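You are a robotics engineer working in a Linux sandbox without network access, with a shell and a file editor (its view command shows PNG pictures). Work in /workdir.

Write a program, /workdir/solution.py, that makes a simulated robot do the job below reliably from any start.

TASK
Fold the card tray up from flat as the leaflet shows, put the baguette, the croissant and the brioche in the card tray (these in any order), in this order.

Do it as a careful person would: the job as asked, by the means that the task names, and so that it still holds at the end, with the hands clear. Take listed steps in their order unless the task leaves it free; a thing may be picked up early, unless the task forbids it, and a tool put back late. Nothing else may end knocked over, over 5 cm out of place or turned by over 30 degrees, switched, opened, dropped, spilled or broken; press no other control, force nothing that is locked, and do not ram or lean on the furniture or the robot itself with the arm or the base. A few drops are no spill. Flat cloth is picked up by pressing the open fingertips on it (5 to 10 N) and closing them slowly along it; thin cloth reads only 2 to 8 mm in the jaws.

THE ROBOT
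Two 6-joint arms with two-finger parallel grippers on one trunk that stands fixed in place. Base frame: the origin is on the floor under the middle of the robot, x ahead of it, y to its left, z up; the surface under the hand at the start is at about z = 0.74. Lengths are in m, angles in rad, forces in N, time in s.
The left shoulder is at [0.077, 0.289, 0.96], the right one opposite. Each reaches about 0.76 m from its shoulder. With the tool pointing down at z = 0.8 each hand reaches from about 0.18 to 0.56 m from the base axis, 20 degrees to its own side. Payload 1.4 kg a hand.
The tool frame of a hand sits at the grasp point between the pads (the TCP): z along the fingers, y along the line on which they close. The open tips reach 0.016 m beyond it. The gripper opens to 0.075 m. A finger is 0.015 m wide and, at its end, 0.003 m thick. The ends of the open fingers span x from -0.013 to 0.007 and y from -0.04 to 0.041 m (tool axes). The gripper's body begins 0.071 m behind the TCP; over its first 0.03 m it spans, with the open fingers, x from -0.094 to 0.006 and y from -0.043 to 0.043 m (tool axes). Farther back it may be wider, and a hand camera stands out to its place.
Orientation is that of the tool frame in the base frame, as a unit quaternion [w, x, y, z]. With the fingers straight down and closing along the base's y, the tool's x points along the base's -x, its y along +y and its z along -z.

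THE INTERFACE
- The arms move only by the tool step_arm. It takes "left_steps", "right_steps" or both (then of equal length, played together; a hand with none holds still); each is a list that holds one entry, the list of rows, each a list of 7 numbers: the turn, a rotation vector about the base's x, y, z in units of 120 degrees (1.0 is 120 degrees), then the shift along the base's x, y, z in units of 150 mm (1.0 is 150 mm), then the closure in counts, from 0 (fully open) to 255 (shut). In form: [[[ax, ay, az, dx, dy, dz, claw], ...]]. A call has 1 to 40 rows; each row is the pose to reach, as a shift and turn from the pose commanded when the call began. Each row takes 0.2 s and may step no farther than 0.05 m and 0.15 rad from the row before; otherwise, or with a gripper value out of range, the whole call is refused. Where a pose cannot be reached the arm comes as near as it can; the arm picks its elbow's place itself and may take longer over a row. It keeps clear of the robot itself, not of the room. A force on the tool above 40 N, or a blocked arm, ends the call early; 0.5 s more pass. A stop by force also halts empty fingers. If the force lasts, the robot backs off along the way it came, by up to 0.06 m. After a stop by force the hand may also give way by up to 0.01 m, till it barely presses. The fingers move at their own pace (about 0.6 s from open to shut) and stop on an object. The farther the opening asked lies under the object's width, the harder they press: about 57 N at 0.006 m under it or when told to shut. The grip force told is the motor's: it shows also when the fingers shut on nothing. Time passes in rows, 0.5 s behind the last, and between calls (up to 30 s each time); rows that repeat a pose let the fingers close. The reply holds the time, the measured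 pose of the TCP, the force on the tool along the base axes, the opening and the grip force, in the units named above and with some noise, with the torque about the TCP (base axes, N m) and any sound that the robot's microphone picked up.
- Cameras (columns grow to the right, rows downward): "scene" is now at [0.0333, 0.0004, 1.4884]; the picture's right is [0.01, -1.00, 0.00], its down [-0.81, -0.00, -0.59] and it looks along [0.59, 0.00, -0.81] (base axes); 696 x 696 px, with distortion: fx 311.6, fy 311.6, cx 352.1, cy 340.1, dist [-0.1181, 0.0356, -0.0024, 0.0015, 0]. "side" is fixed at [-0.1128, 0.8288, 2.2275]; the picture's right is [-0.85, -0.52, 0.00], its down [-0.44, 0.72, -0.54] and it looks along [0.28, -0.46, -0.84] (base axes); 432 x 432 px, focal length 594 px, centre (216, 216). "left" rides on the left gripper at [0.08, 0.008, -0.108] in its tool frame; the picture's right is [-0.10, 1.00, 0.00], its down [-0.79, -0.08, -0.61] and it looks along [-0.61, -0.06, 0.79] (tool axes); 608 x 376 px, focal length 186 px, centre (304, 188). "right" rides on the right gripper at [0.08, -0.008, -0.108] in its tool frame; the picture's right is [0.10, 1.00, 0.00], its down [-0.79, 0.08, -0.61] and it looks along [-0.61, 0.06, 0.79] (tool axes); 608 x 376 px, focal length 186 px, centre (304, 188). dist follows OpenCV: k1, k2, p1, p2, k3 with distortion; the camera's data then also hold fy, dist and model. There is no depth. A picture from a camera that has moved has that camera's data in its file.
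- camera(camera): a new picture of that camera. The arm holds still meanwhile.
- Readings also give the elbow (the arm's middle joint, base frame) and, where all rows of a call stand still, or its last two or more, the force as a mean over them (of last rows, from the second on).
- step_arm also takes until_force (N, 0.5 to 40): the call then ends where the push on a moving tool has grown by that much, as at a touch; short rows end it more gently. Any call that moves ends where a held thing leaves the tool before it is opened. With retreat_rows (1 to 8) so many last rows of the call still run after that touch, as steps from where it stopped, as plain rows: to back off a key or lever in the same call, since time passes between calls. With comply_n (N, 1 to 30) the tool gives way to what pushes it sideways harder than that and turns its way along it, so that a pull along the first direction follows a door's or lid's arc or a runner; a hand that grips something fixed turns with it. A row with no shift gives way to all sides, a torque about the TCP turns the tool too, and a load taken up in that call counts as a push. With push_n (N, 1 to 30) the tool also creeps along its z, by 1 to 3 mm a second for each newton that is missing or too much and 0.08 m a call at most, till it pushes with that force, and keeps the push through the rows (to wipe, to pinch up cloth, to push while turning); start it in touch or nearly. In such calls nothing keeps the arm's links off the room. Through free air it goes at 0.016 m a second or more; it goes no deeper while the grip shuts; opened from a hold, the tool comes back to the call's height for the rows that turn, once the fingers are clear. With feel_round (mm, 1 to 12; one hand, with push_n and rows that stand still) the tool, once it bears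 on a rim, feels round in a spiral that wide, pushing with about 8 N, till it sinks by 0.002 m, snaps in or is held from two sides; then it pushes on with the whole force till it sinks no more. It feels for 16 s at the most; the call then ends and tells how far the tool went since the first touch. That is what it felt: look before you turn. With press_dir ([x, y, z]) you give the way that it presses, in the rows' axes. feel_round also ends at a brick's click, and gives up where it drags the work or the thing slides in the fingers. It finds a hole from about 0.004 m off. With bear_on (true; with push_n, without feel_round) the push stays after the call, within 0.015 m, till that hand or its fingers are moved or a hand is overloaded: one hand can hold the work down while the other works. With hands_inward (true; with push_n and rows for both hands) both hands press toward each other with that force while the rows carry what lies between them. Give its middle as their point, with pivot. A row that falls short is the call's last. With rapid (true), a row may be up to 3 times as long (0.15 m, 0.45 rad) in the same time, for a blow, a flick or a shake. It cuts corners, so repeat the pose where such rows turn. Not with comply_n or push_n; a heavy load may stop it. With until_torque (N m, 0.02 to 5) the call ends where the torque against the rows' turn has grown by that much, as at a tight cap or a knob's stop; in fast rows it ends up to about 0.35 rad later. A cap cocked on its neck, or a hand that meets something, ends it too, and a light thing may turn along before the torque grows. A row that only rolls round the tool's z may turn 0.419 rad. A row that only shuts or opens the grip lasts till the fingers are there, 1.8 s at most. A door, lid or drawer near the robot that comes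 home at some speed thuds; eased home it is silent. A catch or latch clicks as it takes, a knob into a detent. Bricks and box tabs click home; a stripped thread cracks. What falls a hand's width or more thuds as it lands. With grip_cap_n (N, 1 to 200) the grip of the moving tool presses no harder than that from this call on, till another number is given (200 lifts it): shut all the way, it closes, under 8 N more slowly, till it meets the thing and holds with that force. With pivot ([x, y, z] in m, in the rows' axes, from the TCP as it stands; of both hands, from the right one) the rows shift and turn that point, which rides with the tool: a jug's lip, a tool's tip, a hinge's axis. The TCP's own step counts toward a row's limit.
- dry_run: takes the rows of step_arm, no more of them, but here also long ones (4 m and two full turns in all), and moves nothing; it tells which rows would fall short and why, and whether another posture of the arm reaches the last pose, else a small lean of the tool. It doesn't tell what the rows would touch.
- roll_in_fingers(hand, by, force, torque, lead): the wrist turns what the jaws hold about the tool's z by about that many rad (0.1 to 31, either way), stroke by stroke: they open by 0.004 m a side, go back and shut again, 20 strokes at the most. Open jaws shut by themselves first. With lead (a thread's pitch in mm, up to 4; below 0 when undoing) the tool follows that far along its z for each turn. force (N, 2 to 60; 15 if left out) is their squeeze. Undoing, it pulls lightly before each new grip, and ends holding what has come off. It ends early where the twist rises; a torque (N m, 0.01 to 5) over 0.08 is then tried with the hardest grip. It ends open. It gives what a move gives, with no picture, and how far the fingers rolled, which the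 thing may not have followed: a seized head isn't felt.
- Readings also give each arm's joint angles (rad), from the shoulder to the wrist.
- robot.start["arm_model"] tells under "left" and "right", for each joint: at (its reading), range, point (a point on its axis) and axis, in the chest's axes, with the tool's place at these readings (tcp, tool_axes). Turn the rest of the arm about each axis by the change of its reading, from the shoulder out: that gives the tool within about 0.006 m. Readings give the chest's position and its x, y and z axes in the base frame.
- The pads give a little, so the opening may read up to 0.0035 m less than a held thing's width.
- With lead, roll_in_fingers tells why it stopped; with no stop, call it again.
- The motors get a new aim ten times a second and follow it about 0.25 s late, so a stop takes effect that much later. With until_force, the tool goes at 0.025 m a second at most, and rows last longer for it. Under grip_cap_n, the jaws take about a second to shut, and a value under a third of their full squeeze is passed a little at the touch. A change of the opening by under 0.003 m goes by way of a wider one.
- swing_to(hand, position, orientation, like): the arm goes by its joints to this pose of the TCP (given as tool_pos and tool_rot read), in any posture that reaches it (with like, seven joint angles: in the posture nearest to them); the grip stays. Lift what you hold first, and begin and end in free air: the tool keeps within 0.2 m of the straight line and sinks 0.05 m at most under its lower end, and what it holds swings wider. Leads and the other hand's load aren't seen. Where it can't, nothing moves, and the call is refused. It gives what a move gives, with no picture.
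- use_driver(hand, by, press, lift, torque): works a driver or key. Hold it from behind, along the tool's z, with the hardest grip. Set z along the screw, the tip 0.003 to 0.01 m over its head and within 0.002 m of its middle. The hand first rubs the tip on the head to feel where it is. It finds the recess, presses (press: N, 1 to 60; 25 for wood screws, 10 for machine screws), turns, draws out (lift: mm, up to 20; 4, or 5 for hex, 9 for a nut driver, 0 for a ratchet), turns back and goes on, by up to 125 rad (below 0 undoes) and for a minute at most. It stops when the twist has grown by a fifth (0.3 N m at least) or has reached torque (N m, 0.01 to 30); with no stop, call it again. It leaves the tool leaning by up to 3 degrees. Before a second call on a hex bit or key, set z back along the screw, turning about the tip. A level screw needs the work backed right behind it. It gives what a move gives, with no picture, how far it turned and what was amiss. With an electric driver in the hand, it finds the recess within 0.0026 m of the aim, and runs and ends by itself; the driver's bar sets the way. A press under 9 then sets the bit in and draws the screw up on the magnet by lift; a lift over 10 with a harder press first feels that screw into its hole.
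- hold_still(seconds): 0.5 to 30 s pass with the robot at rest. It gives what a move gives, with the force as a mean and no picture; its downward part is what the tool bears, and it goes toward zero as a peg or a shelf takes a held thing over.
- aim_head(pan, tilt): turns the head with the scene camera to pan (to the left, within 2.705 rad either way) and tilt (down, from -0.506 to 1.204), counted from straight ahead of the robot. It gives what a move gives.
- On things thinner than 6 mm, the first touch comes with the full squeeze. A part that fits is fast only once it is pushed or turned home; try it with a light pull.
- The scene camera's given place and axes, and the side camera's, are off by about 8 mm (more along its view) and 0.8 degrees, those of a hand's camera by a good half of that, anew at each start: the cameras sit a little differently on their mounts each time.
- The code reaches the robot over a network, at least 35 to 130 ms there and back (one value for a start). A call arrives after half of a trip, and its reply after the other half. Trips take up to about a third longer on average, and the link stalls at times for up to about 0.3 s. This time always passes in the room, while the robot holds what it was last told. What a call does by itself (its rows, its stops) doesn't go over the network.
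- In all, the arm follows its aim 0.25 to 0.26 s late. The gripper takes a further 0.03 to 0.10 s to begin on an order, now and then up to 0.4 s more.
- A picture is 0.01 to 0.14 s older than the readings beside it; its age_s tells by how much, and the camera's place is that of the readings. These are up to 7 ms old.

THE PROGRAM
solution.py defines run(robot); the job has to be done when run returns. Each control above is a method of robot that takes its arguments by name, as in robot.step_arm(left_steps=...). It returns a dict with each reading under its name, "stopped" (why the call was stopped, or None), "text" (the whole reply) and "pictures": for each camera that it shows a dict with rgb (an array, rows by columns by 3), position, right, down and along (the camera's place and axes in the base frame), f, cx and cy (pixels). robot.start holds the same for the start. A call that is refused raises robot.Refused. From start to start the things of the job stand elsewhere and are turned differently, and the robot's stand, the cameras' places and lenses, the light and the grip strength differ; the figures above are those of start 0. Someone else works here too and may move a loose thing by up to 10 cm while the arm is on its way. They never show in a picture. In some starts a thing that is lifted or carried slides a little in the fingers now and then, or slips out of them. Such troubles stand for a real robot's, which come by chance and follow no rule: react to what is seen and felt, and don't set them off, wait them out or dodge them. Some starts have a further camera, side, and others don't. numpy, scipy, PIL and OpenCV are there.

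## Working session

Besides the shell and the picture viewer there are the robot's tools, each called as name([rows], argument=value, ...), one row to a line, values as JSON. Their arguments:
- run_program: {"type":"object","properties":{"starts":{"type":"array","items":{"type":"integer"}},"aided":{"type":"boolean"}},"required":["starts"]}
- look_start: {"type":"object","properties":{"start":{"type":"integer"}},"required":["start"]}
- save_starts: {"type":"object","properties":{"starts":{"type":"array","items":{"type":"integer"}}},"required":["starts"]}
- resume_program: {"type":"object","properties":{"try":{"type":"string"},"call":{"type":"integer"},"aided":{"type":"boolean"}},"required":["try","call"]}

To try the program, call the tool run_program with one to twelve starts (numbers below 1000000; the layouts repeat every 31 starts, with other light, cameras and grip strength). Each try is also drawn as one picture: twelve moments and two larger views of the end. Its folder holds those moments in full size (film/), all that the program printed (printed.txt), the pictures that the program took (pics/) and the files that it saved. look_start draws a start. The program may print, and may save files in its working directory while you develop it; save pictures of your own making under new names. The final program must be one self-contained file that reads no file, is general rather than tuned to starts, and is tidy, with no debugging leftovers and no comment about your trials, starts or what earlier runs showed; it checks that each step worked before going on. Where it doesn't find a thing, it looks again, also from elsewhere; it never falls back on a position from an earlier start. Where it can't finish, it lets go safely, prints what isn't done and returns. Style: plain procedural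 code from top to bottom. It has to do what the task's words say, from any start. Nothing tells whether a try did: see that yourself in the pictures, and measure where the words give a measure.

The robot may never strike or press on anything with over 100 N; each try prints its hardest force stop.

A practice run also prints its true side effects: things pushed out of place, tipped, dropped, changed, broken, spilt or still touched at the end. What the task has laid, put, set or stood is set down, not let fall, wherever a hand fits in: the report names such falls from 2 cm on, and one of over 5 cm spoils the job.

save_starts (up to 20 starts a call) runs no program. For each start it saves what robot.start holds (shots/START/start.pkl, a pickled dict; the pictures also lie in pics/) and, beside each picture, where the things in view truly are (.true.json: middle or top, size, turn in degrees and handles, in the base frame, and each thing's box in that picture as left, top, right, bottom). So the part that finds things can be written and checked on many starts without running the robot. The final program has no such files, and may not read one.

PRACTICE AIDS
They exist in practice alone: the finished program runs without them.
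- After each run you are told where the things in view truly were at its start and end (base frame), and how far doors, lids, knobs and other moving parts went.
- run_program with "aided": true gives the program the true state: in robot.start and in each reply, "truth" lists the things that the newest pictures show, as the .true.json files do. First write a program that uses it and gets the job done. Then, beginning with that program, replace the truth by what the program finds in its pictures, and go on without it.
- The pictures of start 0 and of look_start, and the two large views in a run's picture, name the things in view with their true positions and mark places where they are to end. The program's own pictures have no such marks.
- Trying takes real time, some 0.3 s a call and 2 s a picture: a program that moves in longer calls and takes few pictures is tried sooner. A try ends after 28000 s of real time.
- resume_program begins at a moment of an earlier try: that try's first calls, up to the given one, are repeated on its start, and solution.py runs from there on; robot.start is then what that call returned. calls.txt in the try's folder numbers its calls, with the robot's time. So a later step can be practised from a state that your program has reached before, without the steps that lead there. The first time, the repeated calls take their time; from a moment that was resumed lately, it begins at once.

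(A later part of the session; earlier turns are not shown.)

run_program(starts=[0,1,2,9,10,11,12,13,14,15], aided=true)

```text
start 0: the program crashed; ended at 67 s after 66 calls; force stops 0; side effects: none; picture: runs/095_start0/film.png
truly, at the start (base frame, m): card tray middle [0.397, 0.194, 0.741], turned -101.0 degrees; baguette middle [0.378, -0.218, 0.77], turned -10.0 degrees; card tray inside top [0.401, 0.193, 0.742], turned -101.0 degrees; croissant middle [0.551, -0.247, 0.771], turned -10.0 degrees; brioche middle [0.458, -0.262, 0.78], turned -10.0 degrees; card tray right front ear middle [0.263, 0.069, 0.741], turned to 0.0 degrees (shut 90.0, open 0.0); card tray right outer wall middle [0.373, 0.064, 0.741], turned to 0.0 degrees (shut 90.0, open 0.0); card tray right wall top middle [0.368, 0.04, 0.741], turned to 0.0 degrees (shut 90.0, open 0.0); card tray right inner wall middle [0.364, 0.016, 0.741], turned to 0.0 degrees (shut 90.0, open 0.0); wooden bread board middle [0.465, -0.233, 0.746], turned -10.0 degrees; card tray front wall middle [0.289, 0.215, 0.741], turned to 0.0 degrees (shut 90.0, open 0.0); card tray right back ear middle [0.477, 0.028, 0.741], turned to 0.0 degrees (shut 90.0, open 0.0); card tray back wall middle [0.506, 0.174, 0.741], turned to 0.0 degrees (shut 90.0, open 0.0); card tray left outer wall middle [0.422, 0.325, 0.741], turned to 0.0 degrees (shut 90.0, open 0.0); card tray left front ear middle [0.318, 0.36, 0.741], turned to 0.0 degrees (shut 90.0, open 0.0); card tray left wall top middle [0.427, 0.349, 0.741], turned to 0.0 degrees (shut 90.0, open 0.0)
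truly, at the end (base frame, m): card tray middle [0.397, 0.194, 0.741], turned -101.0 degrees; baguette middle [0.378, -0.218, 0.77], turned -10.0 degrees; card tray inside top [0.401, 0.193, 0.742], turned -101.0 degrees; croissant middle [0.546, -0.247, 0.771], turned -9.0 degrees; brioche middle [0.443, -0.259, 0.78], turned -10.0 degrees; wooden bread board middle [0.465, -0.233, 0.746], turned -10.0 degrees; card tray left front ear middle [0.318, 0.36, 0.741], turned to 0.0 degrees (shut 90.0, open 0.0); card tray right back ear middle [0.477, 0.028, 0.741], turned to 0.0 degrees (shut 90.0, open 0.0); card tray left inner wall middle [0.431, 0.372, 0.741], turned to 0.0 degrees (shut 90.0, open 0.0); card tray right inner wall middle [0.364, 0.016, 0.741], turned to 0.0 degrees (shut 90.0, open 0.0); card tray left wall top middle [0.427, 0.349, 0.741], turned to 0.0 degrees (shut 90.0, open 0.0); card tray left outer wall middle [0.422, 0.325, 0.741], turned to 0.0 degrees (shut 90.0, open 0.0); card tray right wall top middle [0.368, 0.04, 0.741], turned to 0.0 degrees (shut 90.0, open 0.0); card tray front wall middle [0.289, 0.215, 0.741], turned to 0.0 degrees (shut 90.0, open 0.0); card tray right outer wall middle [0.373, 0.064, 0.741], turned to 0.0 degrees (shut 90.0, open 0.0); card tray leaflet middle [0.766, 0.085, 0.873], turned -89.0 degrees
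truly, parts that move: card tray right front ear turns from 90 (shut) to 0 (open) degrees: 0 at the start, 0 to 0 on the way, 0 at the end; card tray right outer wall turns from 90 (shut) to 0 (open) degrees: 0 at the start, 0 to 0 on the way, 0 at the end; card tray right wall top turns from 90 (shut) to 0 (open) degrees: 0 at the start, 0 to 0 on the way, 0 at the end; card tray right inner wall turns from 90 (shut) to 0 (open) degrees: 0 at the start, 0 to 0 on the way, 0 at the end; card tray front wall turns from 90 (shut) to 0 (open) degrees: 0 at the start, 0 to 0 on the way, 0 at the end; card tray right back ear turns from 90 (shut) to 0 (open) degrees: 0 at the start, 0 to 0 on the way, 0 at the end; card tray back wall turns from 90 (shut) to 0 (open) degrees: 0 at the start, 0 to 0 on the way, 0 at the end; card tray left outer wall turns from 90 (shut) to 0 (open) degrees: 0 at the start, 0 to 0 on the way, 0 at the end
CAP 2
0.9s 62.0/0.2 48.4/7.1 43.7/3.0 44.0/2.6 up 43.7/2.3 44.0/3.9
1.3s 57.7/0.1 47.4/2.1 42.5/3.4 42.5/4.6 up 42.5/4.2 42.5/4.8
1.2s 59.5/0.0 47.7/0.4 44.3/2.6 44.3/2.8 up 44.3/2.7 44.3/3.5
0.9s 62.9/0.1 49.0/4.5 44.6/2.6 44.6/2.7 up 44.6/2.1 44.6/2.4
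Traceback (most recent call last):
  File "solution.py", line 1887, in run
    raise SystemError('grip test only')
SystemError: grip test only

start 1: the program crashed; ended at 68 s after 71 calls; force stops 0; side effects: croissant broken; picture: runs/095_start1/film.png
truly, at the start (base frame, m): card tray middle [0.413, 0.098, 0.741], turned -84.0 degrees; baguette middle [0.496, -0.276, 0.77], turned -59.0 degrees; card tray inside top [0.417, 0.098, 0.742], turned -84.0 degrees; croissant middle [0.587, -0.426, 0.771], turned -59.0 degrees; brioche middle [0.515, -0.365, 0.78], turned -59.0 degrees; card tray front wall middle [0.303, 0.086, 0.741], turned to 0.0 degrees (shut 90.0, open 0.0); card tray right front ear middle [0.32, -0.061, 0.741], turned to 0.0 degrees (shut 90.0, open 0.0); card tray right outer wall middle [0.427, -0.035, 0.741], turned to 0.0 degrees (shut 90.0, open 0.0); card tray right wall top middle [0.43, -0.059, 0.741], turned to 0.0 degrees (shut 90.0, open 0.0); card tray right inner wall middle [0.432, -0.083, 0.741], turned to 0.0 degrees (shut 90.0, open 0.0); card tray left front ear middle [0.289, 0.233, 0.741], turned to 0.0 degrees (shut 90.0, open 0.0); card tray left outer wall middle [0.4, 0.23, 0.741], turned to 0.0 degrees (shut 90.0, open 0.0); card tray left wall top middle [0.397, 0.254, 0.741], turned to 0.0 degrees (shut 90.0, open 0.0); card tray back wall middle [0.523, 0.109, 0.741], turned to 0.0 degrees (shut 90.0, open 0.0); card tray right back ear middle [0.537, -0.038, 0.741], turned to 0.0 degrees (shut 90.0, open 0.0); card tray left inner wall middle [0.394, 0.278, 0.741], turned to 0.0 degrees (shut 90.0, open 0.0)
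truly, at the end (base frame, m): card tray middle [0.413, 0.098, 0.741], turned -84.0 degrees; baguette middle [0.496, -0.276, 0.77], turned -59.0 degrees; card tray inside top [0.417, 0.098, 0.742], turned -84.0 degrees; croissant middle [0.588, -0.426, 0.771], turned -62.0 degrees; brioche middle [0.515, -0.365, 0.78], turned -59.0 degrees; wooden bread board middle [0.542, -0.351, 0.746], turned -59.0 degrees; card tray left front ear middle [0.289, 0.233, 0.741], turned to 0.0 degrees (shut 90.0, open 0.0); card tray left inner wall middle [0.394, 0.278, 0.741], turned to 0.0 degrees (shut 90.0, open 0.0); card tray left wall top middle [0.397, 0.254, 0.741], turned to 0.0 degrees (shut 90.0, open 0.0); card tray right inner wall middle [0.432, -0.083, 0.741], turned to 0.0 degrees (shut 90.0, open 0.0); card tray left outer wall middle [0.4, 0.23, 0.741], turned to 0.0 degrees (shut 90.0, open 0.0); card tray right back ear middle [0.537, -0.038, 0.741], turned to 0.0 degrees (shut 90.0, open 0.0); card tray right wall top middle [0.43, -0.059, 0.741], turned to 0.0 degrees (shut 90.0, open 0.0); card tray right outer wall middle [0.427, -0.035, 0.741], turned to 0.0 degrees (shut 90.0, open 0.0); card tray left back ear middle [0.506, 0.256, 0.741], turned to 0.0 degrees (shut 90.0, open 0.0); card tray right front ear middle [0.32, -0.061, 0.741], turned to 0.0 degrees (shut 90.0, open 0.0)
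truly, parts that move: card tray front wall turns from 90 (shut) to 0 (open) degrees: 0 at the start, 0 to 0 on the way, 0 at the end; card tray right front ear turns from 90 (shut) to 0 (open) degrees: 0 at the start, 0 to 0 on the way, 0 at the end; card tray right outer wall turns from 90 (shut) to 0 (open) degrees: 0 at the start, 0 to 0 on the way, 0 at the end; card tray right wall top turns from 90 (shut) to 0 (open) degrees: 0 at the start, 0 to 0 on the way, 0 at the end; card tray right inner wall turns from 90 (shut) to 0 (open) degrees: 0 at the start, 0 to 0 on the way, 0 at the end; card tray left front ear turns from 90 (shut) to 0 (open) degrees: 0 at the start, 0 to 0 on the way, 0 at the end; card tray left outer wall turns from 90 (shut) to 0 (open) degrees: 0 at the start, 0 to 0 on the way, 0 at the end; card tray left wall top turns from 90 (shut) to 0 (open) degrees: 0 at the start, 0 to 0 on the way, 0 at the end
CAP 3
1.1s 63.1/0.0 49.5/6.7 44.9/2.2 44.9/2.5 up 44.9/2.4 45.1/2.8
1.2s 61.9/0.1 50.2/1.0 44.2/16.2 39.4/19.3 37.2/6.6 37.2/6.6 up 37.2/6.0 37.2/6.7
1.0s 63.1/0.1 46.1/1.1 41.5/2.1 41.5/2.4 up 41.5/2.3 41.7/2.9
1.1s 61.5/0.1 45.2/10.2 40.1/2.8 40.1/2.4 up 40.1/2.7 40.1/2.9
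Traceback (most recent call last):
  File "solution.py", line 1887, in run
    raise SystemError('grip test only')
SystemError: grip test only

start 2: the program crashed; ended at 63 s after 72 calls; force stops 0; side effects: none; picture: runs/095_start2/film.png
truly, at the start (base frame, m): card tray middle [0.482, 0.202, 0.741], turned 85.0 degrees; baguette middle [0.509, -0.163, 0.77], turned -121.0 degrees; card tray inside top [0.478, 0.202, 0.742], turned 85.0 degrees; croissant middle [0.418, -0.313, 0.771], turned -121.0 degrees; brioche middle [0.439, -0.221, 0.78], turned -121.0 degrees; card tray left back ear middle [0.36, 0.065, 0.741], turned to 0.0 degrees (shut 90.0, open 0.0); card tray back wall middle [0.372, 0.212, 0.741], turned to 0.0 degrees (shut 90.0, open 0.0); card tray left wall top middle [0.467, 0.045, 0.741], turned to 0.0 degrees (shut 90.0, open 0.0); card tray left outer wall middle [0.47, 0.07, 0.741], turned to 0.0 degrees (shut 90.0, open 0.0); card tray left inner wall middle [0.465, 0.021, 0.741], turned to 0.0 degrees (shut 90.0, open 0.0); wooden bread board middle [0.463, -0.238, 0.746], turned -121.0 degrees; card tray right back ear middle [0.387, 0.359, 0.741], turned to 0.0 degrees (shut 90.0, open 0.0); card tray left front ear middle [0.577, 0.045, 0.741], turned to 0.0 degrees (shut 90.0, open 0.0); card tray right outer wall middle [0.494, 0.334, 0.741], turned to 0.0 degrees (shut 90.0, open 0.0); card tray front wall middle [0.592, 0.192, 0.741], turned to 0.0 degrees (shut 90.0, open 0.0)
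truly, at the end (base frame, m): card tray middle [0.482, 0.202, 0.741], turned 85.0 degrees; baguette middle [0.509, -0.163, 0.77], turned -121.0 degrees; card tray inside top [0.478, 0.202, 0.742], turned 85.0 degrees; croissant middle [0.414, -0.31, 0.771], turned -120.0 degrees; brioche middle [0.439, -0.221, 0.78], turned -121.0 degrees; wooden bread board middle [0.463, -0.238, 0.746], turned -121.0 degrees; card tray right back ear middle [0.387, 0.359, 0.741], turned to 0.0 degrees (shut 90.0, open 0.0); card tray left inner wall middle [0.465, 0.021, 0.741], turned to 0.0 degrees (shut 90.0, open 0.0); card tray left wall top middle [0.467, 0.045, 0.741], turned to 0.0 degrees (shut 90.0, open 0.0); card tray right inner wall middle [0.499, 0.383, 0.741], turned to 0.0 degrees (shut 90.0, open 0.0); card tray right wall top middle [0.496, 0.359, 0.741], turned to 0.0 degrees (shut 90.0, open 0.0); card tray left back ear middle [0.36, 0.065, 0.741], turned to 0.0 degrees (shut 90.0, open 0.0); card tray left outer wall middle [0.47, 0.07, 0.741], turned to 0.0 degrees (shut 90.0, open 0.0); card tray back wall middle [0.372, 0.212, 0.741], turned to 0.0 degrees (shut 90.0, open 0.0); card tray right outer wall middle [0.494, 0.334, 0.741], turned to 0.0 degrees (shut 90.0, open 0.0); card tray left front ear middle [0.577, 0.045, 0.741], turned to 0.0 degrees (shut 90.0, open 0.0)
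truly, parts that move: card tray left back ear turns from 90 (shut) to 0 (open) degrees: 0 at the start, 0 to 0 on the way, 0 at the end; card tray back wall turns from 90 (shut) to 0 (open) degrees: 0 at the start, 0 to 0 on the way, 0 at the end; card tray left wall top turns from 90 (shut) to 0 (open) degrees: 0 at the start, 0 to 0 on the way, 0 at the end; card tray left outer wall turns from 90 (shut) to 0 (open) degrees: 0 at the start, 0 to 0 on the way, 0 at the end; card tray left inner wall turns from 90 (shut) to 0 (open) degrees: 0 at the start, 0 to 0 on the way, 0 at the end; card tray right back ear turns from 90 (shut) to 0 (open) degrees: 0 at the start, 0 to 0 on the way, 0 at the end; card tray left front ear turns from 90 (shut) to 0 (open) degrees: 0 at the start, 0 to 0 on the way, 0 at the end; card tray right outer wall turns from 90 (shut) to 0 (open) degrees: 0 at the start, 0 to 0 on the way, 0 at the end
CAP 2
1.6s 53.1/0.1 45.8/7.5 43.8/3.2 43.8/3.0 up 43.8/3.0 43.8/3.6
1.0s 63.0/0.0 48.6/3.5 44.5/2.7 44.5/2.2 up 44.5/2.4 44.5/3.0
1.3s 59.5/0.0 48.0/1.0 44.5/2.9 44.5/2.5 up 44.5/2.8 44.5/2.6
1.3s 60.2/0.0 47.4/8.7 44.5/3.0 44.5/2.3 up 44.5/2.2 44.5/3.0
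Traceback (most recent call last):
  File "solution.py", line 1887, in run
    raise SystemError('grip test only')
SystemError: grip test only

start 9: the program crashed; ended at 66 s after 77 calls; force stops 0; side effects: none; picture: runs/095_start9/film.png
truly, at the start (base frame, m): card tray middle [0.427, 0.175, 0.741], turned -96.0 degrees; baguette middle [0.533, -0.173, 0.77], turned -158.0 degrees; card tray inside top [0.431, 0.174, 0.742], turned -96.0 degrees; croissant middle [0.371, -0.238, 0.771], turned -158.0 degrees; brioche middle [0.442, -0.177, 0.78], turned -158.0 degrees; card tray front wall middle [0.317, 0.187, 0.741], turned to 0.0 degrees (shut 90.0, open 0.0); card tray right front ear middle [0.303, 0.04, 0.741], turned to 0.0 degrees (shut 90.0, open 0.0); card tray right outer wall middle [0.413, 0.043, 0.741], turned to 0.0 degrees (shut 90.0, open 0.0); card tray right wall top middle [0.41, 0.019, 0.741], turned to 0.0 degrees (shut 90.0, open 0.0); card tray left front ear middle [0.335, 0.334, 0.741], turned to 0.0 degrees (shut 90.0, open 0.0); card tray left outer wall middle [0.442, 0.307, 0.741], turned to 0.0 degrees (shut 90.0, open 0.0); card tray right inner wall middle [0.407, -0.005, 0.741], turned to 0.0 degrees (shut 90.0, open 0.0); card tray left wall top middle [0.444, 0.331, 0.741], turned to 0.0 degrees (shut 90.0, open 0.0); card tray back wall middle [0.537, 0.163, 0.741], turned to 0.0 degrees (shut 90.0, open 0.0); card tray left inner wall middle [0.447, 0.355, 0.741], turned to 0.0 degrees (shut 90.0, open 0.0); card tray right back ear middle [0.519, 0.016, 0.741], turned to 0.0 degrees (shut 90.0, open 0.0)
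truly, at the end (base frame, m): card tray middle [0.427, 0.175, 0.741], turned -96.0 degrees; baguette middle [0.533, -0.173, 0.77], turned -158.0 degrees; card tray inside top [0.431, 0.174, 0.742], turned -96.0 degrees; croissant middle [0.366, -0.236, 0.771], turned -157.0 degrees; brioche middle [0.442, -0.177, 0.78], turned -158.0 degrees; wooden bread board middle [0.451, -0.206, 0.746], turned -158.0 degrees; card tray right inner wall middle [0.407, -0.005, 0.741], turned to 0.0 degrees (shut 90.0, open 0.0); card tray right wall top middle [0.41, 0.019, 0.741], turned to 0.0 degrees (shut 90.0, open 0.0); card tray right outer wall middle [0.413, 0.043, 0.741], turned to 0.0 degrees (shut 90.0, open 0.0); card tray right front ear middle [0.303, 0.04, 0.741], turned to 0.0 degrees (shut 90.0, open 0.0); card tray right back ear middle [0.519, 0.016, 0.741], turned to 0.0 degrees (shut 90.0, open 0.0); card tray left front ear middle [0.335, 0.334, 0.741], turned to 0.0 degrees (shut 90.0, open 0.0); card tray left inner wall middle [0.447, 0.355, 0.741], turned to 0.0 degrees (shut 90.0, open 0.0); card tray left wall top middle [0.444, 0.331, 0.741], turned to 0.0 degrees (shut 90.0, open 0.0); card tray left outer wall middle [0.442, 0.307, 0.741], turned to 0.0 degrees (shut 90.0, open 0.0); card tray front wall middle [0.317, 0.187, 0.741], turned to 0.0 degrees (shut 90.0, open 0.0)
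truly, parts that move: card tray front wall turns from 90 (shut) to 0 (open) degrees: 0 at the start, 0 to 0 on the way, 0 at the end; card tray right front ear turns from 90 (shut) to 0 (open) degrees: 0 at the start, 0 to 0 on the way, 0 at the end; card tray right outer wall turns from 90 (shut) to 0 (open) degrees: 0 at the start, 0 to 0 on the way, 0 at the end; card tray right wall top turns from 90 (shut) to 0 (open) degrees: 0 at the start, 0 to 0 on the way, 0 at the end; card tray left front ear turns from 90 (shut) to 0 (open) degrees: 0 at the start, 0 to 0 on the way, 0 at the end; card tray left outer wall turns from 90 (shut) to 0 (open) degrees: 0 at the start, 0 to 0 on the way, 0 at the end; card tray right inner wall turns from 90 (shut) to 0 (open) degrees: 0 at the start, 0 to 0 on the way, 0 at the end; card tray left wall top turns from 90 (shut) to 0 (open) degrees: 0 at the start, 0 to 0 on the way, 0 at the end
CAP 3
1.2s 59.8/0.1 47.9/10.0 45.5/2.1 45.5/2.2 up 45.5/2.5 45.5/2.4
1.1s 61.6/0.2 47.9/5.9 43.7/3.1 43.7/3.6 up 43.7/3.2 43.7/4.2
1.4s 55.6/0.1 46.2/2.2 42.7/3.9 42.7/4.0 up 42.7/4.2 43.0/4.7
1.5s 54.9/0.1 45.8/3.5 41.6/4.5 42.0/4.9 up 42.0/5.1 42.0/6.6
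Traceback (most recent call last):
  File "solution.py", line 1887, in run
    raise SystemError('grip test only')
SystemError: grip test only

start 10: the program crashed; ended at 62 s after 62 calls; force stops 0; side effects: none; picture: runs/095_start10/film.png
truly, at the start (base frame, m): card tray middle [0.423, 0.191, 0.741], turned -89.0 degrees; baguette middle [0.392, -0.198, 0.77], turned -36.0 degrees; card tray inside top [0.427, 0.191, 0.742], turned -89.0 degrees; croissant middle [0.534, -0.3, 0.771], turned -36.0 degrees; brioche middle [0.444, -0.273, 0.78], turned -36.0 degrees; card tray right front ear middle [0.316, 0.041, 0.741], turned to 0.0 degrees (shut 90.0, open 0.0); card tray front wall middle [0.312, 0.189, 0.741], turned to 0.0 degrees (shut 90.0, open 0.0); card tray right outer wall middle [0.425, 0.058, 0.741], turned to 0.0 degrees (shut 90.0, open 0.0); card tray right wall top middle [0.426, 0.034, 0.741], turned to 0.0 degrees (shut 90.0, open 0.0); card tray right inner wall middle [0.426, 0.01, 0.741], turned to 0.0 degrees (shut 90.0, open 0.0); card tray right back ear middle [0.534, 0.045, 0.741], turned to 0.0 degrees (shut 90.0, open 0.0); card tray back wall middle [0.533, 0.193, 0.741], turned to 0.0 degrees (shut 90.0, open 0.0); card tray left front ear middle [0.311, 0.337, 0.741], turned to 0.0 degrees (shut 90.0, open 0.0); card tray left outer wall middle [0.42, 0.324, 0.741], turned to 0.0 degrees (shut 90.0, open 0.0); card tray left wall top middle [0.42, 0.348, 0.741], turned to 0.0 degrees (shut 90.0, open 0.0); card tray left inner wall middle [0.419, 0.372, 0.741], turned to 0.0 degrees (shut 90.0, open 0.0)
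truly, at the end (base frame, m): card tray middle [0.423, 0.191, 0.741], turned -89.0 degrees; baguette middle [0.392, -0.198, 0.77], turned -36.0 degrees; card tray inside top [0.427, 0.191, 0.742], turned -89.0 degrees; croissant middle [0.527, -0.304, 0.771], turned -39.0 degrees; brioche middle [0.439, -0.271, 0.78], turned -41.0 degrees; wooden bread board middle [0.463, -0.249, 0.746], turned -36.0 degrees; card tray left front ear middle [0.311, 0.337, 0.741], turned to 0.0 degrees (shut 90.0, open 0.0); card tray left inner wall middle [0.419, 0.372, 0.741], turned to 0.0 degrees (shut 90.0, open 0.0); card tray left wall top middle [0.42, 0.348, 0.741], turned to 0.0 degrees (shut 90.0, open 0.0); card tray right inner wall middle [0.426, 0.01, 0.741], turned to 0.0 degrees (shut 90.0, open 0.0); card tray left outer wall middle [0.42, 0.324, 0.741], turned to 0.0 degrees (shut 90.0, open 0.0); card tray right back ear middle [0.534, 0.045, 0.741], turned to 0.0 degrees (shut 90.0, open 0.0); card tray right wall top middle [0.426, 0.034, 0.741], turned to 0.0 degrees (shut 90.0, open 0.0); card tray front wall middle [0.312, 0.189, 0.741], turned to 0.0 degrees (shut 90.0, open 0.0); card tray right outer wall middle [0.425, 0.058, 0.741], turned to 0.0 degrees (shut 90.0, open 0.0); card tray left back ear middle [0.529, 0.341, 0.741], turned to 0.0 degrees (shut 90.0, open 0.0)
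truly, parts that move: card tray right front ear turns from 90 (shut) to 0 (open) degrees: 0 at the start, 0 to 0 on the way, 0 at the end; card tray front wall turns from 90 (shut) to 0 (open) degrees: 0 at the start, 0 to 0 on the way, 0 at the end; card tray right outer wall turns from 90 (shut) to 0 (open) degrees: 0 at the start, 0 to 0 on the way, 0 at the end; card tray right wall top turns from 90 (shut) to 0 (open) degrees: 0 at the start, 0 to 0 on the way, 0 at the end; card tray right inner wall turns from 90 (shut) to 0 (open) degrees: 0 at the start, 0 to 0 on the way, 0 at the end; card tray right back ear turns from 90 (shut) to 0 (open) degrees: 0 at the start, 0 to 0 on the way, 0 at the end; card tray back wall turns from 90 (shut) to 0 (open) degrees: 0 at the start, 0 to 0 on the way, 0 at the end; card tray left front ear turns from 90 (shut) to 0 (open) degrees: 0 at the start, 0 to 0 on the way, 0 at the end
CAP 2
1.0s 63.0/0.1 48.8/2.7 44.6/3.0 44.6/2.6 up 44.6/2.4 44.9/3.9
1.0s 61.7/0.2 49.8/0.8 46.2/2.2 46.2/1.1 up 46.2/1.5 46.2/1.8
1.0s 63.0/0.0 49.2/5.1 44.6/2.1 44.6/2.7 up 44.9/3.1 40.6/5.2
1.0s 61.7/0.0 47.9/4.6 43.6/2.5 43.6/3.1 up 43.6/2.8 43.6/3.0
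Traceback (most recent call last):
  File "solution.py", line 1887, in run
    raise SystemError('grip test only')
SystemError: grip test only

start 11: the program crashed; ended at 72 s after 77 calls; force stops 0; side effects: croissant broken; bread board is still touched; croissant was let fall 3 cm into its place; picture: runs/095_start11/film.png
truly, at the start (base frame, m): card tray middle [0.407, 0.211, 0.741], turned -115.0 degrees; baguette middle [0.299, -0.279, 0.77], turned 28.0 degrees; card tray inside top [0.411, 0.209, 0.742], turned -115.0 degrees; croissant middle [0.454, -0.196, 0.771], turned 28.0 degrees; brioche middle [0.389, -0.264, 0.78], turned 28.0 degrees; card tray right outer wall middle [0.35, 0.091, 0.741], turned to 0.0 degrees (shut 90.0, open 0.0); card tray right front ear middle [0.245, 0.124, 0.741], turned to 0.0 degrees (shut 90.0, open 0.0); card tray right wall top middle [0.34, 0.069, 0.741], turned to 0.0 degrees (shut 90.0, open 0.0); card tray right inner wall middle [0.33, 0.047, 0.741], turned to 0.0 degrees (shut 90.0, open 0.0); wooden bread board middle [0.377, -0.237, 0.746], turned 28.0 degrees; card tray front wall middle [0.307, 0.258, 0.741], turned to 0.0 degrees (shut 90.0, open 0.0); card tray right back ear middle [0.442, 0.03, 0.741], turned to 0.0 degrees (shut 90.0, open 0.0); card tray back wall middle [0.507, 0.163, 0.741], turned to 0.0 degrees (shut 90.0, open 0.0); card tray left outer wall middle [0.464, 0.331, 0.741], turned to 0.0 degrees (shut 90.0, open 0.0); card tray left front ear middle [0.372, 0.391, 0.741], turned to 0.0 degrees (shut 90.0, open 0.0); card tray left wall top middle [0.475, 0.353, 0.741], turned to 0.0 degrees (shut 90.0, open 0.0)
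truly, at the end (base frame, m): card tray middle [0.407, 0.211, 0.741], turned -115.0 degrees; baguette middle [0.307, -0.275, 0.77], turned 28.0 degrees; card tray inside top [0.411, 0.209, 0.742], turned -115.0 degrees; croissant middle [0.51, -0.161, 0.761], turned 23.0 degrees; brioche middle [0.391, -0.263, 0.78], turned 29.0 degrees; wooden bread board middle [0.383, -0.231, 0.746], turned 29.0 degrees; card tray right back ear middle [0.442, 0.03, 0.741], turned to 0.0 degrees (shut 90.0, open 0.0); card tray left front ear middle [0.372, 0.391, 0.741], turned to 0.0 degrees (shut 90.0, open 0.0); card tray right inner wall middle [0.33, 0.047, 0.741], turned to 0.0 degrees (shut 90.0, open 0.0); card tray right wall top middle [0.34, 0.069, 0.741], turned to 0.0 degrees (shut 90.0, open 0.0); card tray right outer wall middle [0.35, 0.091, 0.741], turned to 0.0 degrees (shut 90.0, open 0.0); card tray front wall middle [0.307, 0.258, 0.741], turned to 0.0 degrees (shut 90.0, open 0.0); card tray left wall top middle [0.475, 0.353, 0.741], turned to 0.0 degrees (shut 90.0, open 0.0); card tray left inner wall middle [0.485, 0.375, 0.741], turned to 0.0 degrees (shut 90.0, open 0.0); card tray leaflet middle [0.698, 0.038, 0.873], turned -102.0 degrees; card tray left outer wall middle [0.464, 0.331, 0.741], turned to 0.0 degrees (shut 90.0, open 0.0)
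truly, parts that move: card tray right outer wall turns from 90 (shut) to 0 (open) degrees: 0 at the start, 0 to 0 on the way, 0 at the end; card tray right front ear turns from 90 (shut) to 0 (open) degrees: 0 at the start, 0 to 0 on the way, 0 at the end; card tray right wall top turns from 90 (shut) to 0 (open) degrees: 0 at the start, 0 to 0 on the way, 0 at the end; card tray right inner wall turns from 90 (shut) to 0 (open) degrees: 0 at the start, 0 to 0 on the way, 0 at the end; card tray front wall turns from 90 (shut) to 0 (open) degrees: 0 at the start, 0 to 0 on the way, 0 at the end; card tray right back ear turns from 90 (shut) to 0 (open) degrees: 0 at the start, 0 to 0 on the way, 0 at the end; card tray back wall turns from 90 (shut) to 0 (open) degrees: 0 at the start, 0 to 0 on the way, 0 at the end; card tray left outer wall turns from 90 (shut) to 0 (open) degrees: 0 at the start, 0 to 0 on the way, 0 at the end
CAP 3
1.3s 59.1/0.0 49.3/10.0 46.8/2.8 46.8/3.0 up 46.5/2.3 46.5/2.7
1.1s 61.6/0.1 50.1/1.5 46.2/2.3 46.2/2.2 up 31.9/0.0! 0.0/20.2
5.8s 0.0/24.8 0.0/25.3 up 0.0/24.9 0.0/24.9
1.1s 62.2/0.1 47.0/0.1 29.1/0.0 14.0/0.0 0.0/9.5 0.0/8.9 up 0.0/9.3 0.0/9.3
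Traceback (most recent call last):
  File "solution.py", line 1887, in run
    raise SystemError('grip test only')
SystemError: grip test only

start 12: the program crashed; ended at 68 s after 62 calls; force stops 0; side effects: none; picture: runs/095_start12/film.png
truly, at the start (base frame, m): card tray middle [0.428, 0.195, 0.741], turned -105.0 degrees; baguette middle [0.387, -0.226, 0.77], turned 21.0 degrees; card tray inside top [0.432, 0.194, 0.742], turned -105.0 degrees; croissant middle [0.55, -0.163, 0.771], turned 21.0 degrees; brioche middle [0.478, -0.223, 0.78], turned 21.0 degrees; card tray right front ear middle [0.284, 0.081, 0.741], turned to 0.0 degrees (shut 90.0, open 0.0); card tray right outer wall middle [0.393, 0.067, 0.741], turned to 0.0 degrees (shut 90.0, open 0.0); card tray right wall top middle [0.387, 0.043, 0.741], turned to 0.0 degrees (shut 90.0, open 0.0); card tray right inner wall middle [0.381, 0.02, 0.741], turned to 0.0 degrees (shut 90.0, open 0.0); wooden bread board middle [0.469, -0.194, 0.746], turned 21.0 degrees; card tray front wall middle [0.321, 0.224, 0.741], turned to 0.0 degrees (shut 90.0, open 0.0); card tray right back ear middle [0.495, 0.024, 0.741], turned to 0.0 degrees (shut 90.0, open 0.0); card tray back wall middle [0.535, 0.166, 0.741], turned to 0.0 degrees (shut 90.0, open 0.0); card tray left outer wall middle [0.463, 0.324, 0.741], turned to 0.0 degrees (shut 90.0, open 0.0); card tray left front ear middle [0.362, 0.367, 0.741], turned to 0.0 degrees (shut 90.0, open 0.0); card tray left wall top middle [0.469, 0.347, 0.741], turned to 0.0 degrees (shut 90.0, open 0.0)
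truly, at the end (base frame, m): card tray middle [0.428, 0.195, 0.741], turned -105.0 degrees; baguette middle [0.387, -0.226, 0.77], turned 21.0 degrees; card tray inside top [0.432, 0.194, 0.742], turned -105.0 degrees; croissant middle [0.55, -0.16, 0.771], turned 26.0 degrees; brioche middle [0.475, -0.223, 0.78], turned 25.0 degrees; wooden bread board middle [0.469, -0.194, 0.746], turned 21.0 degrees; card tray right back ear middle [0.495, 0.024, 0.741], turned to 0.0 degrees (shut 90.0, open 0.0); card tray right inner wall middle [0.381, 0.02, 0.741], turned to 0.0 degrees (shut 90.0, open 0.0); card tray right wall top middle [0.387, 0.043, 0.741], turned to 0.0 degrees (shut 90.0, open 0.0); card tray right outer wall middle [0.393, 0.067, 0.741], turned to 0.0 degrees (shut 90.0, open 0.0); card tray left front ear middle [0.362, 0.367, 0.741], turned to 0.0 degrees (shut 90.0, open 0.0); card tray leaflet middle [0.771, 0.061, 0.873], turned -79.0 degrees; card tray back wall middle [0.535, 0.166, 0.741], turned to 0.0 degrees (shut 90.0, open 0.0); card tray front wall middle [0.321, 0.224, 0.741], turned to 0.0 degrees (shut 90.0, open 0.0); card tray right front ear middle [0.284, 0.081, 0.741], turned to 0.0 degrees (shut 90.0, open 0.0); card tray left inner wall middle [0.476, 0.37, 0.741], turned to 0.0 degrees (shut 90.0, open 0.0)
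truly, parts that move: card tray right front ear turns from 90 (shut) to 0 (open) degrees: 0 at the start, 0 to 0 on the way, 0 at the end; card tray right outer wall turns from 90 (shut) to 0 (open) degrees: 0 at the start, 0 to 0 on the way, 0 at the end; card tray right wall top turns from 90 (shut) to 0 (open) degrees: 0 at the start, 0 to 0 on the way, 0 at the end; card tray right inner wall turns from 90 (shut) to 0 (open) degrees: 0 at the start, 0 to 0 on the way, 0 at the end; card tray front wall turns from 90 (shut) to 0 (open) degrees: 0 at the start, 0 to 0 on the way, 0 at the end; card tray right back ear turns from 90 (shut) to 0 (open) degrees: 0 at the start, 0 to 0 on the way, 0 at the end; card tray back wall turns from 90 (shut) to 0 (open) degrees: 0 at the start, 0 to 0 on the way, 0 at the end; card tray left outer wall turns from 90 (shut) to 0 (open) degrees: 0 at the start, 0 to 0 on the way, 0 at the end
CAP 2
1.0s 62.1/0.1 48.3/6.4 42.9/4.0 42.9/4.2 up 42.9/3.9 42.9/5.0
1.0s 61.8/0.1 48.3/4.4 46.7/1.7 46.7/1.3 up 42.9/3.0 43.2/4.2
1.2s 59.9/0.0 48.3/0.7 44.6/2.4 44.6/2.4 up 44.6/2.0 44.6/2.6
1.7s 57.5/0.1 45.6/4.1 45.1/1.9 45.1/1.8 up 45.1/1.7 45.1/2.6
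Traceback (most recent call last):
  File "solution.py", line 1887, in run
    raise SystemError('grip test only')
SystemError: grip test only

start 13: the program crashed; ended at 64 s after 71 calls; force stops 0; side effects: none; picture: runs/095_start13/film.png
truly, at the start (base frame, m): card tray middle [0.461, 0.179, 0.741], turned -119.0 degrees; baguette middle [0.332, -0.232, 0.77], turned 3.0 degrees; card tray inside top [0.465, 0.177, 0.742], turned -119.0 degrees; croissant middle [0.507, -0.224, 0.771], turned 3.0 degrees; brioche middle [0.42, -0.258, 0.78], turned 3.0 degrees; card tray right front ear middle [0.294, 0.101, 0.741], turned to 0.0 degrees (shut 90.0, open 0.0); wooden bread board middle [0.42, -0.228, 0.746], turned 3.0 degrees; card tray right outer wall middle [0.397, 0.062, 0.741], turned to 0.0 degrees (shut 90.0, open 0.0); card tray right wall top middle [0.386, 0.041, 0.741], turned to 0.0 degrees (shut 90.0, open 0.0); card tray right inner wall middle [0.374, 0.02, 0.741], turned to 0.0 degrees (shut 90.0, open 0.0); card tray front wall middle [0.364, 0.232, 0.741], turned to 0.0 degrees (shut 90.0, open 0.0); card tray right back ear middle [0.486, -0.004, 0.741], turned to 0.0 degrees (shut 90.0, open 0.0); card tray back wall middle [0.558, 0.125, 0.741], turned to 0.0 degrees (shut 90.0, open 0.0); card tray left front ear middle [0.437, 0.361, 0.741], turned to 0.0 degrees (shut 90.0, open 0.0); card tray left outer wall middle [0.525, 0.295, 0.741], turned to 0.0 degrees (shut 90.0, open 0.0); card tray left wall top middle [0.537, 0.317, 0.741], turned to 0.0 degrees (shut 90.0, open 0.0)
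truly, at the end (base frame, m): card tray middle [0.461, 0.179, 0.741], turned -119.0 degrees; baguette middle [0.332, -0.232, 0.77], turned 3.0 degrees; card tray inside top [0.465, 0.177, 0.742], turned -119.0 degrees; croissant middle [0.504, -0.228, 0.771], turned 2.0 degrees; brioche middle [0.415, -0.257, 0.78], turned 7.0 degrees; wooden bread board middle [0.42, -0.228, 0.746], turned 3.0 degrees; card tray right back ear middle [0.486, -0.004, 0.741], turned to 0.0 degrees (shut 90.0, open 0.0); card tray right inner wall middle [0.374, 0.02, 0.741], turned to 0.0 degrees (shut 90.0, open 0.0); card tray right wall top middle [0.386, 0.041, 0.741], turned to 0.0 degrees (shut 90.0, open 0.0); card tray right outer wall middle [0.397, 0.062, 0.741], turned to 0.0 degrees (shut 90.0, open 0.0); card tray left front ear middle [0.437, 0.361, 0.741], turned to 0.0 degrees (shut 90.0, open 0.0); card tray back wall middle [0.558, 0.125, 0.741], turned to 0.0 degrees (shut 90.0, open 0.0); card tray front wall middle [0.364, 0.232, 0.741], turned to 0.0 degrees (shut 90.0, open 0.0); card tray leaflet middle [0.803, 0.029, 0.873], turned -90.0 degrees; card tray right front ear middle [0.294, 0.101, 0.741], turned to 0.0 degrees (shut 90.0, open 0.0); card tray left wall top middle [0.537, 0.317, 0.741], turned to 0.0 degrees (shut 90.0, open 0.0)
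truly, parts that move: card tray right front ear turns from 90 (shut) to 0 (open) degrees: 0 at the start, 0 to 0 on the way, 0 at the end; card tray right outer wall turns from 90 (shut) to 0 (open) degrees: 0 at the start, 0 to 0 on the way, 0 at the end; card tray right wall top turns from 90 (shut) to 0 (open) degrees: 0 at the start, 0 to 0 on the way, 0 at the end; card tray right inner wall turns from 90 (shut) to 0 (open) degrees: 0 at the start, 0 to 0 on the way, 0 at the end; card tray front wall turns from 90 (shut) to 0 (open) degrees: 0 at the start, 0 to 0 on the way, 0 at the end; card tray right back ear turns from 90 (shut) to 0 (open) degrees: 0 at the start, 0 to 0 on the way, 0 at the end; card tray back wall turns from 90 (shut) to 0 (open) degrees: 0 at the start, 0 to 0 on the way, 0 at the end; card tray left front ear turns from 90 (shut) to 0 (open) degrees: 0 at the start, 0 to 0 on the way, 0 at the end
CAP 3
1.0s 63.1/0.0 48.8/3.4 44.6/2.1 44.6/3.0 up 44.6/2.0 44.9/2.9
1.1s 61.6/0.0 48.8/9.8 43.7/3.5 43.7/3.1 up 43.7/2.8 43.7/3.2
2.1s 50.4/3.6 43.7/2.6 43.8/3.5 up 43.8/2.5 43.8/3.4
1.5s 53.7/0.1 44.5/5.9 43.8/2.6 43.8/2.9 up 43.8/3.2 43.8/2.9
Traceback (most recent call last):
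  File "solution.py", line 1887, in run
    raise SystemError('grip test only')
SystemError: grip test only

start 14: the program crashed; ended at 65 s after 77 calls; force stops 0; side effects: none; picture: runs/095_start14/film.png
truly, at the start (base frame, m): card tray middle [0.397, 0.146, 0.741], turned 76.0 degrees; baguette middle [0.459, -0.16, 0.77], turned -107.0 degrees; card tray inside top [0.394, 0.147, 0.742], turned 76.0 degrees; croissant middle [0.408, -0.327, 0.771], turned -107.0 degrees; brioche middle [0.405, -0.233, 0.78], turned -107.0 degrees; wooden bread board middle [0.433, -0.244, 0.746], turned -107.0 degrees; card tray back wall middle [0.29, 0.172, 0.741], turned to -0.0 degrees (shut 90.0, open 0.0); card tray left back ear middle [0.256, 0.028, 0.741], turned to 0.0 degrees (shut 90.0, open 0.0); card tray left outer wall middle [0.366, 0.017, 0.741], turned to 0.0 degrees (shut 90.0, open 0.0); card tray left wall top middle [0.36, -0.007, 0.741], turned to 0.0 degrees (shut 90.0, open 0.0); card tray left inner wall middle [0.354, -0.03, 0.741], turned to 0.0 degrees (shut 90.0, open 0.0); card tray front wall middle [0.505, 0.119, 0.741], turned to 0.0 degrees (shut 90.0, open 0.0); card tray right outer wall middle [0.429, 0.275, 0.741], turned to 0.0 degrees (shut 90.0, open 0.0); card tray left front ear middle [0.468, -0.024, 0.741], turned to 0.0 degrees (shut 90.0, open 0.0); card tray right back ear middle [0.327, 0.315, 0.741], turned to 0.0 degrees (shut 90.0, open 0.0); card tray right wall top middle [0.435, 0.298, 0.741], turned to 0.0 degrees (shut 90.0, open 0.0)
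truly, at the end (base frame, m): card tray middle [0.397, 0.146, 0.741], turned 76.0 degrees; baguette middle [0.459, -0.16, 0.77], turned -107.0 degrees; card tray inside top [0.394, 0.147, 0.742], turned 76.0 degrees; croissant middle [0.408, -0.327, 0.771], turned -106.0 degrees; brioche middle [0.405, -0.233, 0.78], turned -107.0 degrees; wooden bread board middle [0.433, -0.244, 0.746], turned -107.0 degrees; card tray right back ear middle [0.327, 0.315, 0.741], turned to 0.0 degrees (shut 90.0, open 0.0); card tray left inner wall middle [0.354, -0.03, 0.741], turned to 0.0 degrees (shut 90.0, open 0.0); card tray left front ear middle [0.468, -0.024, 0.741], turned to 0.0 degrees (shut 90.0, open 0.0); card tray left wall top middle [0.36, -0.007, 0.741], turned to 0.0 degrees (shut 90.0, open 0.0); card tray right inner wall middle [0.441, 0.322, 0.741], turned to 0.0 degrees (shut 90.0, open 0.0); card tray left outer wall middle [0.366, 0.017, 0.741], turned to 0.0 degrees (shut 90.0, open 0.0); card tray right wall top middle [0.435, 0.298, 0.741], turned to 0.0 degrees (shut 90.0, open 0.0); card tray right outer wall middle [0.429, 0.275, 0.741], turned to 0.0 degrees (shut 90.0, open 0.0); card tray back wall middle [0.29, 0.172, 0.741], turned to -0.0 degrees (shut 90.0, open 0.0); card tray left back ear middle [0.256, 0.028, 0.741], turned to 0.0 degrees (shut 90.0, open 0.0)
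truly, parts that move: card tray back wall turns from 90 (shut) to 0 (open) degrees: -0 at the start, -0 to -0 on the way, -0 at the end; card tray left back ear turns from 90 (shut) to 0 (open) degrees: 0 at the start, 0 to 0 on the way, 0 at the end; card tray left outer wall turns from 90 (shut) to 0 (open) degrees: 0 at the start, 0 to 0 on the way, 0 at the end; card tray left wall top turns from 90 (shut) to 0 (open) degrees: 0 at the start, 0 to 0 on the way, 0 at the end; card tray left inner wall turns from 90 (shut) to 0 (open) degrees: 0 at the start, 0 to 0 on the way, 0 at the end; card tray front wall turns from 90 (shut) to 0 (open) degrees: 0 at the start, 0 to 0 on the way, 0 at the end; card tray right outer wall turns from 90 (shut) to 0 (open) degrees: 0 at the start, 0 to 0 on the way, 0 at the end; card tray left front ear turns from 90 (shut) to 0 (open) degrees: 0 at the start, 0 to 0 on the way, 0 at the end
CAP 2
1.1s 60.1/0.1 48.4/1.2 43.3/2.9 43.3/3.7 up 43.3/3.5 43.3/3.7
1.1s 60.1/0.0 48.4/1.5 44.7/2.6 44.7/1.9 up 44.7/2.3 44.7/3.0
1.5s 55.0/0.0 46.0/4.7 45.3/2.4 45.3/1.9 up 45.3/2.1 45.3/1.9
1.1s 59.8/0.1 48.4/2.1 44.7/2.3 44.7/3.0 up 44.7/2.5 44.7/2.6
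Traceback (most recent call last):
  File "solution.py", line 1887, in run
    raise SystemError('grip test only')
SystemError: grip test only

start 15: the program crashed; ended at 68 s after 77 calls; force stops 0; side effects: none; picture: runs/095_start15/film.png
truly, at the start (base frame, m): card tray middle [0.513, 0.246, 0.741], turned 67.0 degrees; baguette middle [0.637, -0.374, 0.77], turned 157.0 degrees; card tray inside top [0.509, 0.247, 0.742], turned 67.0 degrees; croissant middle [0.476, -0.306, 0.771], turned 157.0 degrees; brioche middle [0.57, -0.313, 0.78], turned 157.0 degrees; card tray left back ear middle [0.355, 0.151, 0.741], turned to 0.0 degrees (shut 90.0, open 0.0); card tray left inner wall middle [0.443, 0.078, 0.741], turned to 0.0 degrees (shut 90.0, open 0.0); card tray left wall top middle [0.452, 0.101, 0.741], turned to 0.0 degrees (shut 90.0, open 0.0); card tray left outer wall middle [0.462, 0.123, 0.741], turned to 0.0 degrees (shut 90.0, open 0.0); card tray back wall middle [0.411, 0.288, 0.741], turned to 0.0 degrees (shut 90.0, open 0.0); wooden bread board middle [0.556, -0.34, 0.746], turned 157.0 degrees; card tray left front ear middle [0.557, 0.067, 0.741], turned to 0.0 degrees (shut 90.0, open 0.0)
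truly, at the end (base frame, m): card tray middle [0.513, 0.246, 0.741], turned 67.0 degrees; baguette middle [0.637, -0.374, 0.77], turned 157.0 degrees; card tray inside top [0.509, 0.247, 0.742], turned 67.0 degrees; croissant middle [0.473, -0.304, 0.771], turned 155.0 degrees; brioche middle [0.57, -0.313, 0.78], turned 157.0 degrees; wooden bread board middle [0.556, -0.34, 0.746], turned 157.0 degrees; card tray right back ear middle [0.47, 0.424, 0.741], turned to 0.0 degrees (shut 90.0, open 0.0); card tray back wall middle [0.411, 0.288, 0.741], turned to 0.0 degrees (shut 90.0, open 0.0); card tray left front ear middle [0.557, 0.067, 0.741], turned to 0.0 degrees (shut 90.0, open 0.0); card tray left inner wall middle [0.443, 0.078, 0.741], turned to 0.0 degrees (shut 90.0, open 0.0); card tray left back ear middle [0.355, 0.151, 0.741], turned to 0.0 degrees (shut 90.0, open 0.0); card tray right outer wall middle [0.564, 0.368, 0.741], turned to 0.0 degrees (shut 90.0, open 0.0); card tray left wall top middle [0.452, 0.101, 0.741], turned to 0.0 degrees (shut 90.0, open 0.0); card tray right wall top middle [0.574, 0.391, 0.741], turned to 0.0 degrees (shut 90.0, open 0.0); card tray right inner wall middle [0.583, 0.413, 0.741], turned to 0.0 degrees (shut 90.0, open 0.0); card tray left outer wall middle [0.462, 0.123, 0.741], turned to 0.0 degrees (shut 90.0, open 0.0)
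truly, parts that move: card tray left back ear turns from 90 (shut) to 0 (open) degrees: 0 at the start, 0 to 0 on the way, 0 at the end; card tray left inner wall turns from 90 (shut) to 0 (open) degrees: 0 at the start, 0 to 0 on the way, 0 at the end; card tray left wall top turns from 90 (shut) to 0 (open) degrees: 0 at the start, 0 to 0 on the way, 0 at the end; card tray left outer wall turns from 90 (shut) to 0 (open) degrees: 0 at the start, 0 to 0 on the way, 0 at the end; card tray back wall turns from 90 (shut) to 0 (open) degrees: 0 at the start, 0 to 0 on the way, 0 at the end; card tray left front ear turns from 90 (shut) to 0 (open) degrees: 0 at the start, 0 to 0 on the way, 0 at the end; card tray right back ear turns from 90 (shut) to 0 (open) degrees: 0 at the start, 0 to 0 on the way, 0 at the end; card tray right outer wall turns from 90 (shut) to 0 (open) degrees: 0 at the start, 0 to 0 on the way, 0 at the end
CAP 3
1.0s 62.0/0.1 49.3/10.7 44.0/2.9 44.0/3.3 up 44.0/2.9 44.0/2.4
1.4s 58.9/0.2 47.1/1.0 43.7/2.7 43.7/2.7 up 43.7/3.1 43.7/3.6
1.1s 61.4/0.0 47.7/4.2 43.4/3.1 43.4/3.3 up 43.4/2.6 43.4/3.3
1.3s 60.1/0.1 48.0/1.1 44.6/2.2 44.6/2.4 up 44.6/2.4 44.6/3.1
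Traceback (most recent call last):
  File "solution.py", line 1887, in run
    raise SystemError('grip test only')
SystemError: grip test only
```

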